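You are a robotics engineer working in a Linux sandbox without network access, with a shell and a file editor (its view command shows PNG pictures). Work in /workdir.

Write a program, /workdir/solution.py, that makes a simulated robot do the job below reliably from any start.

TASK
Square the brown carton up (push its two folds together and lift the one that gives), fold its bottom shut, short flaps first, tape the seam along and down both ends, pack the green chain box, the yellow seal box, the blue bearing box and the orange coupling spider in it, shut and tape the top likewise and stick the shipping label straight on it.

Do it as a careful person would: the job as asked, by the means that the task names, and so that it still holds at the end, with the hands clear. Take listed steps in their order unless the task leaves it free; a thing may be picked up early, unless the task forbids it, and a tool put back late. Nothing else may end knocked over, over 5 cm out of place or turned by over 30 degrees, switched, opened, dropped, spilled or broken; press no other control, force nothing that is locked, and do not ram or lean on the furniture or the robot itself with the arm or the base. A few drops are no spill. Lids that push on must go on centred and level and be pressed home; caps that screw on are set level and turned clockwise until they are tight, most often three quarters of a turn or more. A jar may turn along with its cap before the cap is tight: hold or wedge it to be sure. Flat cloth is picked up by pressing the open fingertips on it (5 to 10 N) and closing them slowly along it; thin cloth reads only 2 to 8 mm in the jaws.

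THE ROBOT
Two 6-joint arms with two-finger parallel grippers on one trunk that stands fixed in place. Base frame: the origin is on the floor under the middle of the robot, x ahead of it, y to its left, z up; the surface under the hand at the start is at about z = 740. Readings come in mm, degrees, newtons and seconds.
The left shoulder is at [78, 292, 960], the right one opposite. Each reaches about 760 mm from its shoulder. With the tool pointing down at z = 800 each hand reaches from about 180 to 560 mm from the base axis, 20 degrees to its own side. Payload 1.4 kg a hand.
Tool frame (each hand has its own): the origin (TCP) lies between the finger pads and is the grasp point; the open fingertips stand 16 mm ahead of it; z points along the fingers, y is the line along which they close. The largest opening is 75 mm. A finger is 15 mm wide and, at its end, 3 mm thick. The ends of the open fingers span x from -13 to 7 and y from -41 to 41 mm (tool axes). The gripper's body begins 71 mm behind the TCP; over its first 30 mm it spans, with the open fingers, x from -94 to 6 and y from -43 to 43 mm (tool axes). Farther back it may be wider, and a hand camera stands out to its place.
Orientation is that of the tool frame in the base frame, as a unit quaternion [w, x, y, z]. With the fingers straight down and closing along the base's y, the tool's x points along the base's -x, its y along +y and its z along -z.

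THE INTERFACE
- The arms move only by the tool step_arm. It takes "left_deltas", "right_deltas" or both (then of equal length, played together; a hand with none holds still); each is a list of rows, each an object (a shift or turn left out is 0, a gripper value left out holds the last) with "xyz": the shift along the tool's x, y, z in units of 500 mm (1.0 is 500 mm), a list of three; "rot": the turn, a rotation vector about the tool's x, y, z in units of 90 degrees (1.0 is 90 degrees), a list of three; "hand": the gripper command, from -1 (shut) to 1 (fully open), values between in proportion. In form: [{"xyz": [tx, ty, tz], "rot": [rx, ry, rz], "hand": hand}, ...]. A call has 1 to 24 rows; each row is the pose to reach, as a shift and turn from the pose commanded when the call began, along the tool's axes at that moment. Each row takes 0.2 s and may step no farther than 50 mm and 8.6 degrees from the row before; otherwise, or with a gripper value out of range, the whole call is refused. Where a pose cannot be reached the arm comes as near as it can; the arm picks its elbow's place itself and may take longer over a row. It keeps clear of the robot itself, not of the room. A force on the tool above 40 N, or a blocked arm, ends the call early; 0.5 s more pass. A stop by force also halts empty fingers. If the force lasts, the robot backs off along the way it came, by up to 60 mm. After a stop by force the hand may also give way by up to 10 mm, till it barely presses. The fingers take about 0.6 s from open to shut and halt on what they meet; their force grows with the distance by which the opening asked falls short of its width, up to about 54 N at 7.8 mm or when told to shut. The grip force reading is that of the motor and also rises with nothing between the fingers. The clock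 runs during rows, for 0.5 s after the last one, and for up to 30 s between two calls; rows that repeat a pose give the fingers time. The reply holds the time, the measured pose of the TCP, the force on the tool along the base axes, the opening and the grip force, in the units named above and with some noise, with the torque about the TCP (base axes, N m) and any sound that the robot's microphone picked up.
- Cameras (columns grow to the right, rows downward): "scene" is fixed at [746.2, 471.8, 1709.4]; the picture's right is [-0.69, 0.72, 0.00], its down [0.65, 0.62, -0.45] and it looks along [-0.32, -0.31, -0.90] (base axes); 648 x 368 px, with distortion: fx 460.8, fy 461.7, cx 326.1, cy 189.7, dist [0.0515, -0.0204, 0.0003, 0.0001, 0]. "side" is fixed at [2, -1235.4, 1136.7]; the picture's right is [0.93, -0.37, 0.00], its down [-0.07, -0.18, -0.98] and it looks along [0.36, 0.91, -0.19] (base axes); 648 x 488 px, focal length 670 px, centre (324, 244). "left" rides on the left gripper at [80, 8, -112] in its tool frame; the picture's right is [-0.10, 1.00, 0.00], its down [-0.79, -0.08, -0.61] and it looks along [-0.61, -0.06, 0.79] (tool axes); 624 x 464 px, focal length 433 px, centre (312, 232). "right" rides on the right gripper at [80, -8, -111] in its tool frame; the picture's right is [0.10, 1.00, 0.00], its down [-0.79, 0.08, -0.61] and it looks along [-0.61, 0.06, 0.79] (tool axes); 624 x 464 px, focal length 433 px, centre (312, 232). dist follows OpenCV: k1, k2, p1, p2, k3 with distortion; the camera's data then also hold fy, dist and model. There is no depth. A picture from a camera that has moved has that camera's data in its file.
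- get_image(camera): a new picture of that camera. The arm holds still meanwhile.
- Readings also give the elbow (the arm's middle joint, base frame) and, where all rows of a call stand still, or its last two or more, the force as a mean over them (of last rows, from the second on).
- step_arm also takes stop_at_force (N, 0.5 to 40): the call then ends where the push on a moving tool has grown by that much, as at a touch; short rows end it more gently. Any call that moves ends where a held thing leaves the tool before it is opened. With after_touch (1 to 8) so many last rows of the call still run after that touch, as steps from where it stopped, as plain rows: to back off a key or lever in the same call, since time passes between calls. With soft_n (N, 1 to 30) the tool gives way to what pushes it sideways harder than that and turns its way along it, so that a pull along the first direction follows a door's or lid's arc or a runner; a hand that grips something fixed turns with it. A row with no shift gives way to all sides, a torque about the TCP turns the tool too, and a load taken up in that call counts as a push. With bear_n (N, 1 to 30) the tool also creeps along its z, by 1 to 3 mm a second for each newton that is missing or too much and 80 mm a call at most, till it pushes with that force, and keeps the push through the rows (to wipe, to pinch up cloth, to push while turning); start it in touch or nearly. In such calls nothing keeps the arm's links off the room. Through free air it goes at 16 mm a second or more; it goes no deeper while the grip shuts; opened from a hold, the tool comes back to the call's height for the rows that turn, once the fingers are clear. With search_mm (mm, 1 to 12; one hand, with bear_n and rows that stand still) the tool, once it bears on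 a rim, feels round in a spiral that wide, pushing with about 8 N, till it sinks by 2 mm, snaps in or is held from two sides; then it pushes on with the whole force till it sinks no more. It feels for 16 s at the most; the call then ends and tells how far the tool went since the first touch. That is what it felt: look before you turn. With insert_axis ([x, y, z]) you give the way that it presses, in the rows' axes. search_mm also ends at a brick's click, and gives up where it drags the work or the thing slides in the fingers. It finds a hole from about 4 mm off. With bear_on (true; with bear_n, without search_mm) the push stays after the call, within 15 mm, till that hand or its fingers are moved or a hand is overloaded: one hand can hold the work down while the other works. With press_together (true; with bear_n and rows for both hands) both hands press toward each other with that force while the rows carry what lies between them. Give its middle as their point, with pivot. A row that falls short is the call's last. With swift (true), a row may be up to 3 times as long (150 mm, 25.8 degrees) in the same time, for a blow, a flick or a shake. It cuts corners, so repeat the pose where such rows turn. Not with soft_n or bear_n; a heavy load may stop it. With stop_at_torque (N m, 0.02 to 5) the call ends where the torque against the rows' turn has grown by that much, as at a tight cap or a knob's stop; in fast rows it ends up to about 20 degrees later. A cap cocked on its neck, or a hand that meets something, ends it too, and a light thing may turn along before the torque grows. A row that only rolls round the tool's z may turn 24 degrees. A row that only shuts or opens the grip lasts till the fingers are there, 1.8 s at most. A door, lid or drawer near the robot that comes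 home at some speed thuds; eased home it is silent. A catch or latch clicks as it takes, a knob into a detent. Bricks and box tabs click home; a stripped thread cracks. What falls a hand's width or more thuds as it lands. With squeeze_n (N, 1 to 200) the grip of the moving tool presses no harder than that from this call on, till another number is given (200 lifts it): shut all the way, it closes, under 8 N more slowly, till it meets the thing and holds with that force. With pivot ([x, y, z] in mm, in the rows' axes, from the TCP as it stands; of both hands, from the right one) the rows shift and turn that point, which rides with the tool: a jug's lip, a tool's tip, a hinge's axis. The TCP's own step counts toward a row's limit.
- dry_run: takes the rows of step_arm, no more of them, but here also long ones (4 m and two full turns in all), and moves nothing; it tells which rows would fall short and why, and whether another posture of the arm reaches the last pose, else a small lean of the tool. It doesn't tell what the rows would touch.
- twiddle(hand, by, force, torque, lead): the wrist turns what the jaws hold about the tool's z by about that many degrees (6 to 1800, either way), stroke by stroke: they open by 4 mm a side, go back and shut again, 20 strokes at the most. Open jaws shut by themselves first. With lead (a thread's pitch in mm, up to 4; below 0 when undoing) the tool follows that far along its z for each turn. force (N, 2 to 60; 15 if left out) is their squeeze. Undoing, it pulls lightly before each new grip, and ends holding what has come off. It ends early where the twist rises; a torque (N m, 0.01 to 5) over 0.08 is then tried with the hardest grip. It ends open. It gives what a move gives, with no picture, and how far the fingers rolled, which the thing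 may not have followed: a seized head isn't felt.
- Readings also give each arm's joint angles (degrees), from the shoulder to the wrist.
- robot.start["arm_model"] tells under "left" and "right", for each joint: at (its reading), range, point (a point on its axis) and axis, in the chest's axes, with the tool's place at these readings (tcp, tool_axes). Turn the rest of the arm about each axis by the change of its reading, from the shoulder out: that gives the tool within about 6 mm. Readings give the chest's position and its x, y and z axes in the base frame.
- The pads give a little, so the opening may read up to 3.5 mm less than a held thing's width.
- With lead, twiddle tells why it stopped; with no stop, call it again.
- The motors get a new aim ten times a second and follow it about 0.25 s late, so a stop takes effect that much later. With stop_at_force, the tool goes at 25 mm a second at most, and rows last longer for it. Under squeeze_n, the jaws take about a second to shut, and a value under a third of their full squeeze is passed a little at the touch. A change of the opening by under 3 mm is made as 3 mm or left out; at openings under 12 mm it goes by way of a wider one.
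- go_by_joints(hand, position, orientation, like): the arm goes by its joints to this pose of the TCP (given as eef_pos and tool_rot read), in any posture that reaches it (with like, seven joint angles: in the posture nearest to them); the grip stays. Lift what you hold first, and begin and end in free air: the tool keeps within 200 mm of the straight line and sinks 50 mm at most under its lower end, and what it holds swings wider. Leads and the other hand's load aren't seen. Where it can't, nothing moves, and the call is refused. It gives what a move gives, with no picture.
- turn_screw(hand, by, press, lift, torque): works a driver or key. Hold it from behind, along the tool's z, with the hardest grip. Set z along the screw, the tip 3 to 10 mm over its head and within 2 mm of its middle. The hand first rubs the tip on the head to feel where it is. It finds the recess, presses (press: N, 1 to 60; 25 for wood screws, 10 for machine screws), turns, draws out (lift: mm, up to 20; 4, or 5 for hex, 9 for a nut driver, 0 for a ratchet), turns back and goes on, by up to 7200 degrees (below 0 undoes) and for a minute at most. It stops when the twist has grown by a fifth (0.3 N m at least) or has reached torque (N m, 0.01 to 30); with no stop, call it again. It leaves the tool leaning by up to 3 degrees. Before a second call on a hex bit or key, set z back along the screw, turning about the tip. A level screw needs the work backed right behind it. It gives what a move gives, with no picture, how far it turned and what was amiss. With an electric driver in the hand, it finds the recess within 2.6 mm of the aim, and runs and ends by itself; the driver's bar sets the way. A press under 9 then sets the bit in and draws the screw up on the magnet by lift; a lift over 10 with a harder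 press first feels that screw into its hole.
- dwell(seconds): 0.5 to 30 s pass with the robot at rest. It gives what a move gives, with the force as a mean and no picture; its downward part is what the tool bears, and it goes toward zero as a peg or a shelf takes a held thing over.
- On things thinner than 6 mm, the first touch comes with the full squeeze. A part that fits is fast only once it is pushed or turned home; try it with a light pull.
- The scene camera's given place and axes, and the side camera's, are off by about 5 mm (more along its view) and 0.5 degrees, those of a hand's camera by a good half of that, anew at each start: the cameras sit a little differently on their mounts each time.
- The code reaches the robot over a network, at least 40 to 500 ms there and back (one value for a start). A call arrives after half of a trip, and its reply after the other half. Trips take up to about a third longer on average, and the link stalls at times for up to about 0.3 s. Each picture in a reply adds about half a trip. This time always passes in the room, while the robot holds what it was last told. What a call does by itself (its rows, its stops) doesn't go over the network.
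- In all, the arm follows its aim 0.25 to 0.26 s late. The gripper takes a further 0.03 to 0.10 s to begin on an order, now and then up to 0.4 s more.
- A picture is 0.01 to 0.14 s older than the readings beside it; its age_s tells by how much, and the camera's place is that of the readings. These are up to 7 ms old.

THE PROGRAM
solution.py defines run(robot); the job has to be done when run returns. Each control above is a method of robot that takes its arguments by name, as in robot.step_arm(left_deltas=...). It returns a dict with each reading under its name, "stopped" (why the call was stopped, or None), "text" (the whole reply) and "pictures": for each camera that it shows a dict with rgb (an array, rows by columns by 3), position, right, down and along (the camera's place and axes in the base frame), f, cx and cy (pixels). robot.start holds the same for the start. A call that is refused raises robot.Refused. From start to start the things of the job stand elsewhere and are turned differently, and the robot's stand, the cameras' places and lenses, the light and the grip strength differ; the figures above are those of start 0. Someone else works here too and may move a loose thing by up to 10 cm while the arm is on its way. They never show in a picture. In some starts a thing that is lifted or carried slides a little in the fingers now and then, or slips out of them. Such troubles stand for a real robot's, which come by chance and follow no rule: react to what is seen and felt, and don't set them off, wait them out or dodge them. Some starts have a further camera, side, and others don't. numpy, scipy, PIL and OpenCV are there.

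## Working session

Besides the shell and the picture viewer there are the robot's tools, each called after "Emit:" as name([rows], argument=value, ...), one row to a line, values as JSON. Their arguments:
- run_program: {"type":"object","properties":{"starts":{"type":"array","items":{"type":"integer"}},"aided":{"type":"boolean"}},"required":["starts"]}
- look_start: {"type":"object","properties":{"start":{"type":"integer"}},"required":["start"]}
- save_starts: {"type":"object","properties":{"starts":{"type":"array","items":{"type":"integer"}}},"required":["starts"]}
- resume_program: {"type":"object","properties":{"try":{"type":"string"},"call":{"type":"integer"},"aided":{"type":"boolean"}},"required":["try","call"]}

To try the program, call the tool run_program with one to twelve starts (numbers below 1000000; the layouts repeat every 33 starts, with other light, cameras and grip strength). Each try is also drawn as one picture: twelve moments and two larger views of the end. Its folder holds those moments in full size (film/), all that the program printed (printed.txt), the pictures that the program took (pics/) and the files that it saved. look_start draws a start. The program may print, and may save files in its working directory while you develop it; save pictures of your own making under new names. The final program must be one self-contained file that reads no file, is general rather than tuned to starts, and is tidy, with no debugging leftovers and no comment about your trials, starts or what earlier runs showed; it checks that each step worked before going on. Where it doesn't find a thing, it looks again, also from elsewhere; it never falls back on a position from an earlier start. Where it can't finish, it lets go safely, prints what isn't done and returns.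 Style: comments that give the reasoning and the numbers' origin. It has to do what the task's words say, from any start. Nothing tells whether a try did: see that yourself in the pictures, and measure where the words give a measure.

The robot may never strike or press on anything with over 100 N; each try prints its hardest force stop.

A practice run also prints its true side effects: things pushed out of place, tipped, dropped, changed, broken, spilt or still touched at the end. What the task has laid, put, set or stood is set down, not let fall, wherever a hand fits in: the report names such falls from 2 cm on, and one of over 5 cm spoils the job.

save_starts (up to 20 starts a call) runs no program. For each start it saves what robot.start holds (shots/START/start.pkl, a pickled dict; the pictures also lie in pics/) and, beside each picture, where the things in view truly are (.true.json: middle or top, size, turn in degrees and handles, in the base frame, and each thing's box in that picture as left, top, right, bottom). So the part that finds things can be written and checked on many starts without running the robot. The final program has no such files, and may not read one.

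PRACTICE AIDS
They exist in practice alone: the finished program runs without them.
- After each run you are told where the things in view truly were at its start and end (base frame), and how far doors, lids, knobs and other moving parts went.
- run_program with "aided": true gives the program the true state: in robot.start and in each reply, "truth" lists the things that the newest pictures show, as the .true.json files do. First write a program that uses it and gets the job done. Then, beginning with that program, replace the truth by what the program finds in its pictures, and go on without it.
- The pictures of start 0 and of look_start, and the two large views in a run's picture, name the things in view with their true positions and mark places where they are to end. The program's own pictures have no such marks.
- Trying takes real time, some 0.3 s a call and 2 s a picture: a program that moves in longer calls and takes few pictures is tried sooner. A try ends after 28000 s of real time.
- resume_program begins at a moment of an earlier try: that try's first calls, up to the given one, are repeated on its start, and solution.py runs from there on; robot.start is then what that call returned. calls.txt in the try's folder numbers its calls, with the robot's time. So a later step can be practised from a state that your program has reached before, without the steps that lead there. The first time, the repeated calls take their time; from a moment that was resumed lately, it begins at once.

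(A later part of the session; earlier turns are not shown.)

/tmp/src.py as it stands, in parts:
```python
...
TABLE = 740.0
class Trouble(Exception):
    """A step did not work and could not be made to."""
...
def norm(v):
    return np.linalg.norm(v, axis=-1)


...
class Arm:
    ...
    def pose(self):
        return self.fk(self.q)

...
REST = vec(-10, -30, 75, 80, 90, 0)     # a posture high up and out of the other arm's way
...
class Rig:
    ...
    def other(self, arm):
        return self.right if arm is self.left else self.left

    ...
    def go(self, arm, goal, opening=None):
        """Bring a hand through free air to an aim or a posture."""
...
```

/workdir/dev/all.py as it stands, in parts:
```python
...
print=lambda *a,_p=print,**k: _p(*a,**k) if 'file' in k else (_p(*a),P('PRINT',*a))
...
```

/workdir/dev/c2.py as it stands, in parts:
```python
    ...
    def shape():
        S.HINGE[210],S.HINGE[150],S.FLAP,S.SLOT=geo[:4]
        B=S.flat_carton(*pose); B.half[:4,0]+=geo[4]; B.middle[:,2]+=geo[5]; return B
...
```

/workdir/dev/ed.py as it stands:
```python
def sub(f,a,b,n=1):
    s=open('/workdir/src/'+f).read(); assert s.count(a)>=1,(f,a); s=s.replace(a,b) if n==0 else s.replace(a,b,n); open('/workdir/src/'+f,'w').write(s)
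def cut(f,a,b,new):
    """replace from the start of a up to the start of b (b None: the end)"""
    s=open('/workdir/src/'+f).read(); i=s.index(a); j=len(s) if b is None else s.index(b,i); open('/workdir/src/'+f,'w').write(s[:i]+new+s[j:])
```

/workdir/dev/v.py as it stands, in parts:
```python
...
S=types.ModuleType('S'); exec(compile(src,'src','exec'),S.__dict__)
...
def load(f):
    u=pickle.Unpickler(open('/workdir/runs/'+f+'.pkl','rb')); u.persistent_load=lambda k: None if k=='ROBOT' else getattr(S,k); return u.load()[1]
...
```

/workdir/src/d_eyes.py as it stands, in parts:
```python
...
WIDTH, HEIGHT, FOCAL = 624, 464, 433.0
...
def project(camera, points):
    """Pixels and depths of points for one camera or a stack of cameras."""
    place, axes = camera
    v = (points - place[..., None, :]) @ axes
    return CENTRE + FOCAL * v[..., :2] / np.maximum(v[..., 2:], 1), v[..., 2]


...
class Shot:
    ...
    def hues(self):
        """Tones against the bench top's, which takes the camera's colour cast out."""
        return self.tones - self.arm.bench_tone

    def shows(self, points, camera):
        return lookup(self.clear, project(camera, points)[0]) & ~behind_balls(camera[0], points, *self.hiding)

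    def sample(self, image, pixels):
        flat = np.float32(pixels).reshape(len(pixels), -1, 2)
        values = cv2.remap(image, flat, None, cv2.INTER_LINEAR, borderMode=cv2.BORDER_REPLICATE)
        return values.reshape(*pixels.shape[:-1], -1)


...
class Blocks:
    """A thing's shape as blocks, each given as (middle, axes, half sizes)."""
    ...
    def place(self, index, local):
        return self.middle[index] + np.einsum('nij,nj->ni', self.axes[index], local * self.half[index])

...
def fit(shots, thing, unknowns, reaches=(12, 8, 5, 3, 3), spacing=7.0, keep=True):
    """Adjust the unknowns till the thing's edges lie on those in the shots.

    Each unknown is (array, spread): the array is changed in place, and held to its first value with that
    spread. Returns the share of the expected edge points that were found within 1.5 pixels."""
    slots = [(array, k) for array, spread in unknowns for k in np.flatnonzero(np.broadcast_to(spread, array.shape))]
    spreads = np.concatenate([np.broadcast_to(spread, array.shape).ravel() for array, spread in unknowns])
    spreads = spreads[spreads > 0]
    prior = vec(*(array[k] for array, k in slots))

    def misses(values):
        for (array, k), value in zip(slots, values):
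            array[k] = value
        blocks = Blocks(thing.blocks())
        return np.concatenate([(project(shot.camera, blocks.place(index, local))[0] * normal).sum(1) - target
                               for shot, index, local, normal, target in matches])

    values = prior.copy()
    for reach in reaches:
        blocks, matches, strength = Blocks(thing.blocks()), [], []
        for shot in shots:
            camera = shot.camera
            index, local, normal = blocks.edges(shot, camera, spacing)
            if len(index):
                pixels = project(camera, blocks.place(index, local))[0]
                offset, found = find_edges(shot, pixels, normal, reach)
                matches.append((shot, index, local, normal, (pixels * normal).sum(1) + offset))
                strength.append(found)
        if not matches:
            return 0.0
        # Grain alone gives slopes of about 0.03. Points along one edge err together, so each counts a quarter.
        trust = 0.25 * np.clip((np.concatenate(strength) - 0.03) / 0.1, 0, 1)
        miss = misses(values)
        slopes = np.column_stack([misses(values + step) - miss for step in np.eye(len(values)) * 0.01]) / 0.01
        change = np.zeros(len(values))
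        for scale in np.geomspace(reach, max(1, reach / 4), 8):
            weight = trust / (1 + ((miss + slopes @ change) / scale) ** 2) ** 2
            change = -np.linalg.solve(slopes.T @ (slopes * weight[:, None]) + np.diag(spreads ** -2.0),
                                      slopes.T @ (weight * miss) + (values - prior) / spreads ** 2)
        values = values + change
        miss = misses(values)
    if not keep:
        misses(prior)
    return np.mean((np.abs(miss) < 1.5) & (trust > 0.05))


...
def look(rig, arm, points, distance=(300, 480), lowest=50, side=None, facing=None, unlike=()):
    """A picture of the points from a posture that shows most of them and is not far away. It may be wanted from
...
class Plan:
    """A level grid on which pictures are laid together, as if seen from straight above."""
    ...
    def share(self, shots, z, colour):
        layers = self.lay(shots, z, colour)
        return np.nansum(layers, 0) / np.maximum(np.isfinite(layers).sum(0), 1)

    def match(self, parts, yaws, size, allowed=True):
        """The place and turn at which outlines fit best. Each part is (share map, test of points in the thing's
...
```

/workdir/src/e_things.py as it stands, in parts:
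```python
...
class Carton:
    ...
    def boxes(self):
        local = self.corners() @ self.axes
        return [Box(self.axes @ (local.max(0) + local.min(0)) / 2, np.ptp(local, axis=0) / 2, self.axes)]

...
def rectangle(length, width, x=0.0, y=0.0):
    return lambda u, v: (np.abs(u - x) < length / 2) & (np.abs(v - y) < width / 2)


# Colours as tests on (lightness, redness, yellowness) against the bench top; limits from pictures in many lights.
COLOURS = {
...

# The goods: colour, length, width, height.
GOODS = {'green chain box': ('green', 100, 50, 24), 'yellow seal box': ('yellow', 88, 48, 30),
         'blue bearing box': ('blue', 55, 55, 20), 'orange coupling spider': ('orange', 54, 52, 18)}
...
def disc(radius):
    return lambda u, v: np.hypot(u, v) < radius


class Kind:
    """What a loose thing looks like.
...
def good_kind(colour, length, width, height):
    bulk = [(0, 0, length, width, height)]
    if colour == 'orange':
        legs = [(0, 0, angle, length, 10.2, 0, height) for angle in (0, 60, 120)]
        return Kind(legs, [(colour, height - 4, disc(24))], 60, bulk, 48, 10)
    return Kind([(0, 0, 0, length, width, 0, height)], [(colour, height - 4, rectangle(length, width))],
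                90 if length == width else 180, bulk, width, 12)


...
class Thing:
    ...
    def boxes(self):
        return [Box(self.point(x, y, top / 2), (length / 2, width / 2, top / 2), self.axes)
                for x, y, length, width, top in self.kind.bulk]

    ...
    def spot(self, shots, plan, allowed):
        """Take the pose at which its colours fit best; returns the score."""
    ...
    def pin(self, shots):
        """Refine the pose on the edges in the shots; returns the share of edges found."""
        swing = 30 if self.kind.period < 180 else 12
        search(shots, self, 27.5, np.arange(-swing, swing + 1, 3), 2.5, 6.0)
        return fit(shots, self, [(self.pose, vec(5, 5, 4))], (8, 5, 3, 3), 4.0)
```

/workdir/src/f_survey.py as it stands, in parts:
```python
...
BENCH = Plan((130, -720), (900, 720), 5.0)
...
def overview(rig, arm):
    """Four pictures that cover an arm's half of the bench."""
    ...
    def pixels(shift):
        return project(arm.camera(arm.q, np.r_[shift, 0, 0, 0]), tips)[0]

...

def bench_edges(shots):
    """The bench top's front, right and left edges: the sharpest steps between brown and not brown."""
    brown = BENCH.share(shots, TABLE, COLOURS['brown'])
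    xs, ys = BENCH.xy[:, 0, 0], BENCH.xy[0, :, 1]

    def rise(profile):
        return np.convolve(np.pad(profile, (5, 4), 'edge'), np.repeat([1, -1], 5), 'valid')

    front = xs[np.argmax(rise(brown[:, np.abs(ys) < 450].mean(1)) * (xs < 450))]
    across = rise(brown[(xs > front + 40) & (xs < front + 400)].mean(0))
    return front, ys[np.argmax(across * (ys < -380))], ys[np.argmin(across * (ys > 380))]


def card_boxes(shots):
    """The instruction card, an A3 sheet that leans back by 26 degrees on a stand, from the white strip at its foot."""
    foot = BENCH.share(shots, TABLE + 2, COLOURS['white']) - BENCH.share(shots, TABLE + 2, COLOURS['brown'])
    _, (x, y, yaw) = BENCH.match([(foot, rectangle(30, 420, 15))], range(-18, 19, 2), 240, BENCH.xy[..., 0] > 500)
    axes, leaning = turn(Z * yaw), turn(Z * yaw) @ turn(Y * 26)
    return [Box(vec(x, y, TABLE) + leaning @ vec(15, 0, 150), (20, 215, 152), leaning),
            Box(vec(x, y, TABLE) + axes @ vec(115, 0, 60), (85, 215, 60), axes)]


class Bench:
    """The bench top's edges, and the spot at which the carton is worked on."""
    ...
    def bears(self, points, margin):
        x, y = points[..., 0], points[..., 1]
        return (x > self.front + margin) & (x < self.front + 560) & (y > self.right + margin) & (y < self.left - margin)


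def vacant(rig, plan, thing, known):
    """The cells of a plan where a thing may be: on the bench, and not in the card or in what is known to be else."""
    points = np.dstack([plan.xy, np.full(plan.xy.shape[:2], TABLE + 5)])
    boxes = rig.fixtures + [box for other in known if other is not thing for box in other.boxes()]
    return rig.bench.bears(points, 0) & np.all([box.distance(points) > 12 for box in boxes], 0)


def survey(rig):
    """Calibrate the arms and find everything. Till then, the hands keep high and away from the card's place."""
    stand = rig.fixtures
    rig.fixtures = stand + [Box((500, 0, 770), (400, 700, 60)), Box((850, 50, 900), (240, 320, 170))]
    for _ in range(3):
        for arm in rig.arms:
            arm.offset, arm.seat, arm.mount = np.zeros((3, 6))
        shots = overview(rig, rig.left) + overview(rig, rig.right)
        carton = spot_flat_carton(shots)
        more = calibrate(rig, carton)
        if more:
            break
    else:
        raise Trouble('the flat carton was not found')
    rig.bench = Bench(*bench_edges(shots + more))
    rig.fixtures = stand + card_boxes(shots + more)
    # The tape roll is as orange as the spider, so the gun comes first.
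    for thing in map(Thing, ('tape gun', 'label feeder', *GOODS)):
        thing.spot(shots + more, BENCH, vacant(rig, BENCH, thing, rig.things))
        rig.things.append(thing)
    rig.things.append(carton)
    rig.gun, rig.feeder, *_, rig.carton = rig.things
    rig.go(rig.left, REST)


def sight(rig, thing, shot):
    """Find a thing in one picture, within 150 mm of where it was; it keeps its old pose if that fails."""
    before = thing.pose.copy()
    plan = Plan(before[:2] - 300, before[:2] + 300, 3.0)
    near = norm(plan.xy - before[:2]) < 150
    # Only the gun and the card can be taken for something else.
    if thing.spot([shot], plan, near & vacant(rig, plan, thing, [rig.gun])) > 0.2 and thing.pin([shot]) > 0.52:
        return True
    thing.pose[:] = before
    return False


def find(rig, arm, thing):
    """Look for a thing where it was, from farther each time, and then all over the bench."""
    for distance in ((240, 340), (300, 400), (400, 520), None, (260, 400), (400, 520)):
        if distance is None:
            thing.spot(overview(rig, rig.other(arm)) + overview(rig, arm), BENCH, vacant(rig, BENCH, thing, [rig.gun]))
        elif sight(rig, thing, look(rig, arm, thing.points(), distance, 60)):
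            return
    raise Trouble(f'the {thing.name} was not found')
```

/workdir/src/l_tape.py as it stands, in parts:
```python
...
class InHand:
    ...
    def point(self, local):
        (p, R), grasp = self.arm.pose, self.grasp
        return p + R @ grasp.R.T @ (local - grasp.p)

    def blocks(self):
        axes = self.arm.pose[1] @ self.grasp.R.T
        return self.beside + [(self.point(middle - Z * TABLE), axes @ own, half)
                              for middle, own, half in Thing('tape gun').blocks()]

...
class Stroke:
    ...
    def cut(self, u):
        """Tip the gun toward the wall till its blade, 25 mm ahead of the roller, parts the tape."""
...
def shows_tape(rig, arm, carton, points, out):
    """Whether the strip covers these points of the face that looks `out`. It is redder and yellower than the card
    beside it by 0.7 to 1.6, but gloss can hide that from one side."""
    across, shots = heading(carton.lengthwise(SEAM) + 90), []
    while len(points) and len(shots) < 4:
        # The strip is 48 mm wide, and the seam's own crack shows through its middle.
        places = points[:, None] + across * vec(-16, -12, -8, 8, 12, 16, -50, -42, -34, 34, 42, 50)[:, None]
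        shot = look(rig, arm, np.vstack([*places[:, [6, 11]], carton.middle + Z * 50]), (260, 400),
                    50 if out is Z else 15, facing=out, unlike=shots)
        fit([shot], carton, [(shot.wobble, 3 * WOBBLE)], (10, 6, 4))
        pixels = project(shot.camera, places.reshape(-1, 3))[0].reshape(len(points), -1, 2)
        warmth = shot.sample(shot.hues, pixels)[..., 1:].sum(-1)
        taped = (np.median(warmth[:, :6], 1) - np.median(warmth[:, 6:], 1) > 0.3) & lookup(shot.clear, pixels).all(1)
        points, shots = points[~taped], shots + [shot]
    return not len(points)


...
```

```bash
cd /workdir && cat > /tmp/e.py <<'E'
import sys; sys.path.insert(0,'dev')
from ed import *
# tolerance in close views
sub('d_eyes.py','''    spread. Returns the share of the expected edge points that were found within 1.5 pixels."""''','''    spread. Returns the share of the expected edge points that were found within 1.5 pixels or 1.3 mm."""''')
sub('d_eyes.py','''        blocks, matches, strength = Blocks(thing.blocks()), [], []''','''        blocks, matches, strength, within = Blocks(thing.blocks()), [], [], []''')
sub('d_eyes.py','''                pixels = project(camera, blocks.place(index, local))[0]
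                offset, found''','''                pixels, depth = project(camera, blocks.place(index, local))
                offset, found''')
sub('d_eyes.py','''                strength.append(found)
''','''                strength.append(found)
                within.append(np.clip(1.3 * FOCAL / depth, 1.5, 3))
''')
sub('d_eyes.py','np.abs(miss) < 1.5)','np.abs(miss) < np.concatenate(within))')
# glare channel
sub('d_eyes.py','''        """Tones against the bench top's, which takes the camera's colour cast out."""
        return self.tones - self.arm.bench_tone
''','''        """Tones against the bench top's, which takes the camera's colour cast out, and the glare: how much lighter
        a place is than its wider surroundings."""
        around = cv2.medianBlur(np.uint8(self.tones[::4, ::4, 0] * 45), 61) / np.float32(45)
        return np.dstack([np.float32(self.tones - self.arm.bench_tone), self.tones[..., 0] - cv2.resize(around, (WIDTH, HEIGHT))])
''')
cut('e_things.py','# Colours as tests','# The goods:','''# Colours as tests on (lightness, redness, yellowness, glare); limits from pictures in many lights.
COLOURS = {
    'brown': lambda light, red, yellow, _: (np.abs(red) < 0.3) & (yellow > -0.3) & (yellow < 0.45),
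    'card': lambda light, red, yellow, _: (np.abs(red + 0.05) < 0.25) & (yellow > 0.09) & (yellow < 0.45),
    'green': lambda light, red, yellow, _: (red < -0.9) & (yellow > -0.4),
    'yellow': lambda light, red, yellow, _: (yellow > 0.5) & (red < 0.1),
    'blue': lambda light, red, yellow, _: (red < -0.8) & (yellow < -0.75),
    'orange': lambda light, red, yellow, _: (red > 0.35) & (yellow > 0.2) | (light > 0.2) & (red > -0.3) & (yellow < -1),
    'red': lambda light, red, yellow, _: (red > 0.6) & (yellow < 0.15),
    'white': lambda light, red, yellow, _: (light > 0.1) & (red < -0.25) & (red > -0.9) & (yellow < -0.1),
    'dark': lambda light, red, yellow, _: (light < -0.1) & (red < -0.35) & (red > -1.1) & (yellow < -0.25),
}
# Gloss washes these two out in about half of the views from above, but then they outshine the bench.
for hue in ('yellow', 'orange'):
    COLOURS['glossy ' + hue] = lambda *tones, hue=hue: COLOURS[hue](*tones) | (tones[3] > 0.12) & (tones[1] > -0.75)

''')
sub('e_things.py'," | (light > 0.2) & (red > -0.3) & (yellow < -1),",",")
sub('e_things.py','''    bulk = [(0, 0, length, width, height)]
    if colour == 'orange':
        legs = [(0, 0, angle, length, 10.2, 0, height) for angle in (0, 60, 120)]
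        return Kind(legs, [(colour, height - 4, disc(24))], 60, bulk, 48, 10)
    return Kind([(0, 0, 0, length, width, 0, height)], [(colour, height - 4, rectangle(length, width))],''','''    bulk, mark = [(0, 0, length, width, height)], 'glossy ' * (colour in ('yellow', 'orange')) + colour
    if colour == 'orange':
        legs = [(0, 0, angle, length, 10.2, 0, height) for angle in (0, 60, 120)]
        return Kind(legs, [(mark, height - 4, disc(24))], 60, bulk, 48, 10)
    return Kind([(0, 0, 0, length, width, 0, height)], [(mark, height - 4, rectangle(length, width))],''')
sub('l_tape.py','shot.sample(shot.hues, pixels)[..., 1:].sum(-1)','shot.sample(shot.tones, pixels)[..., 1:].sum(-1)')
cut('f_survey.py','def bench_edges(','def card_boxes(','''def bench_edges(shots):
    """The bench top's front, right and left edges: the sharpest steps between brown and not brown. Its sides are
    sought together, 1210 mm apart, as each is only partly in view."""
    brown = BENCH.share(shots, TABLE, COLOURS['brown'])
    xs, ys = BENCH.xy[:, 0, 0], BENCH.xy[0, :, 1]

    def rise(profile):
        return np.convolve(np.pad(profile, (5, 4), 'edge'), np.repeat([1, -1], 5), 'valid')

    front = xs[np.argmax(rise(brown[:, np.abs(ys) < 450].mean(1)) * (xs < 450))]
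    across, cells = rise(brown[(xs > front + 40) & (xs < front + 400)].mean(0)), int(1210 / BENCH.cell)
    right = ys[np.argmax(across[:-cells] - across[cells:])]
    return front, right, right + 1210


''')
cut('f_survey.py','def vacant(','def survey(','''def vacant(rig, plan, thing):
    """The cells of a plan where a thing may be: about the bench, and not in the card or in another thing."""
    points = np.dstack([plan.xy, np.full(plan.xy.shape[:2], TABLE + 5)])
    return rig.bench.bears(points, -30) & np.all([box.distance(points) > 5 for box in rig.boxes([thing])], 0)


''')
cut('f_survey.py','    # The tape roll is as orange','    rig.go(rig.left, REST)','''    rig.things.append(carton)
    # The large things come first, as the tape roll is as orange as the spider.
    for thing in map(Thing, ('tape gun', 'label feeder', *GOODS)):
        thing.spot(shots + more, BENCH, vacant(rig, BENCH, thing))
        rig.things.append(thing)
    rig.carton, rig.gun, rig.feeder, *_ = rig.things
''')
cut('f_survey.py','def sight(',None,'''def sight(rig, thing, shot):
    """Find a thing in one picture, within 150 mm of where it was; it keeps its old pose if that fails. Its colours
    suggest places, and its edges decide."""
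    before = thing.pose.copy()
    plan = Plan(before[:2] - 300, before[:2] + 300, 3.0)
    allowed = (norm(plan.xy - before[:2]) < 150) & vacant(rig, plan, thing)
    for _ in range(3):
        if thing.spot([shot], plan, allowed) < 0.15:
            break
        allowed &= norm(plan.xy - thing.pose[:2]) > 35
        if thing.pin([shot]) > 0.55:
            return True
        thing.pose[:] = before
    thing.pose[:] = before
    return False


def find(rig, arm, thing):
    """Look for a thing where it was, from farther and from elsewhere each time, and then all over the bench."""
    shots = []
    for distance in ((240, 340), (300, 400), (400, 520), None, (260, 400), (300, 400), (400, 520)):
        if distance is None:
            thing.spot(overview(rig, rig.other(arm)) + overview(rig, arm), BENCH, vacant(rig, BENCH, thing))
            continue
        shots.append(look(rig, arm, thing.points(), distance, 45 if shots else 60, unlike=shots[-2:]))
        if sight(rig, thing, shots[-1]):
            return
    raise Trouble(f'the {thing.name} was not found')
''')
E
python3 /tmp/e.py; cat > dev/tsight.py <<'E'
# replays the sightings of logged runs with the present finder
import sys; sys.path.insert(0,'dev')
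from v import *
import re,ast
for d in sys.argv[1:]:
    rig=load(d+'/k0'); sh=shots(d,rig); res=[]; marks=[(int(l.split()[2]),l.split()[1]) for l in open(f'runs/{d}/log.txt') if l.startswith('MARK k')]
    b=S.bench_edges([s for n,s in sh.items() if marks[0][0]-56<n<marks[0][0]]); 
    for l in open(f'runs/{d}/log.txt'):
        m=re.match(r'   sight (\d+) (......) (True|False) (\S+) \[(.*?)\] (.*)',l)
        if not m or not m[6].strip() or m[2] in('tape g','label '): continue
        n=int(m[1]); r=load(d+'/'+[k for c,k in marks if c<n][-1]); r.left,r.right=r.arms=rig.arms; r.bench=S.Bench(*b)
        t=[t for t in r.things if t.name.startswith(m[2].strip())]
        if not t: continue
        t=t[0]; T,yaw=ast.literal_eval(m[6]); t.pose[:]=T[0]+10,T[1]-10,yaw+5
        r.things=[x for x in r.things if x is t or x.name=='carton']
        if not sh[n].shows(t.point(z=20)[None],sh[n].camera)[0]: continue
        ok=S.sight(r,t,sh[n]); res.append(m[2][0]+m[3][0]+('T' if ok else 'F')+('!%d@%d'%(S.norm(t.pose[:2]-T[:2]),n) if ok and S.norm(t.pose[:2]-T[:2])>25 else '')+('' if ok else str(n)))
    print(d,np.array(b),*res)
E
python3 dev/tsight.py 067_start{1,3,6,12,20,29} | cut -c1-400; for s in 3 6 29; do sed -n '/MARK k8/,/MARK k9/p' runs/067_start$s/log.txt | grep -A1 'stroke\|measure' | grep -v '^--' | head -3 | cut -c1-200; done
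```

```text
067_start1 [ 230. -565.  645.] bTT gFF90 gTT gFT gTT gFT!29@98 gTT gFT gTT gTT gTT gTT
067_start3 [ 230. -660.  550.] yTT bTT oTT gTT yTT yTT bTT oTT oFF702 oTF704 oFF706 oFF708 oFF710 oFF775 oFF777 oFF793 oTF795
067_start6 [ 315. -660.  550.] yTT bTT gFT gTT gTT gTT gTT gTT yTT bTT oTT oTT oTT oTT oTT
067_start12 [ 235. -555.  655.] bTT oTT yFT yTT yTT gTT
067_start20 [ 180. -610.  600.] oFT oFT oFT oFT gTT bFF131 bTT bFF135 bFT bTT bFF141 bTT bFF145 bFT bTT bFF151 bFT bTT bFT bTT bFF171 bTT bFF175 bTT bFF179 bFT bTT bFT bTT bFF189 bTT bFT bFT bTT
067_start29 [ 330. -520.  690.] gTT bTT gTT yTT yTT yTT yTT bTT oTT oTT oTT oFF804 oFF806
   measure 298 True 0.77 [-4.4 -6.1 -4.6  2.   1.2  0.4]
   stroke 335 -130/0/-50 -121/0/-50* -121/0/-26** -117/3/-2 -100/-1/18 -92/-7/3 -98/0/3* -80/4/4 -52/2/3 -21/1/3*S 12/0/4*
          42/-2/4** 68/-2/5* 89/-2/6** 115/-10/-13 124/3/-21 110/0/-17 109/3/-16 109/2/-31 110/1/-48 110/1/-50 112/1/-49S 147/0/-32 158/0/62
   measure 267 True 0.71 [-11.6  -2.9   3.6  -1.2   3.5  -2.2]
   stroke 307 -137/0/-50* -131/0/-49 -130/0/-49 -130/0/-49 -129/0/-49 -128/0/-49 -128/-1/-28* -68/9/-5 -72/-4/13 -63/-10/-2 -70/-2/-2*
          -77/3/-2 -75/6/-1 -55/3/-1 -27/1/0 13/0/0 37/0/2 67/-2/4*S 91/-5/5* 118/-16/-22 125/1/-25 101/-7/-14 98/3/-21 98/4/-33 98/2/-48 100/3/-50S 148/0/-34 161/2/58
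   measure 350 True 0.79 [-2.5  1.3  6.2  2.2  3.3 -1.6]
   stroke 387 -131/0/-50 -123/1/-48 -122/1/-49 -122/1/-48* -122/0/-26* -116/2/-2* -96/-3/15 -91/-5/2* -93/-1/2* -82/6/3 -56/3/2
          -25/1/3 13/0/5* 40/-1/6* 67/-3/7** 89/-4/8* 116/-13/-16 126/2/-23 109/-1/-14 107/3/-17 108/1/-30 107/0/-47 109/1/-48S 150/0/-30 159/3/62
```

```bash
cd /workdir && wc -l src/*.py && ls dev
```

```text
    86 src/a_base.py
   127 src/b_arm.py
   250 src/c_rig.py
   316 src/d_eyes.py
   194 src/e_things.py
   175 src/f_survey.py
   215 src/g_handle.py
   159 src/h_carton.py
   105 src/i_square.py
    66 src/j_tip.py
   149 src/k_flaps.py
   237 src/l_tape.py
   109 src/m_pack.py
   171 src/n_label.py
    88 src/o_job.py
    90 src/z_dev.py
  2537 total
aik.py
all.py
b.sh
build.sh
c1.py
c2.py
c3.py
c4.py
c5.py
c6.py
c7.py
c8.py
cam.py
d1.py
d2.py
d3.py
d4.py
d5.py
d6.py
d7.py
e1.py
e10.py
e11.py
e12.py
e13.py
e2.py
e3.py
e4.py
e5.py
e6.py
e7.py
e8.py
e9.py
ed.py
fake.py
fitk.py
k.py
k1.py
k2.py
k3.py
k4.py
k5.py
k6.py
lg.sh
lib0.py
lib1.py
lib2.py
mont.py
s1.py
s10.py
s11.py
s12.py
s2.py
s3.py
s4.py
s5.py
s6.py
s7.py
s8.py
s9.py
sum.sh
t1.py
t10.py
t11.py
t12.py
t13.py
t14.py
t15.py
t16.py
t17.py
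t2.py
t3.py
t4.py
t5.py
t6.py
t7.py
t8.py
t9.py
t_fk.py
tsight.py
v.py
```

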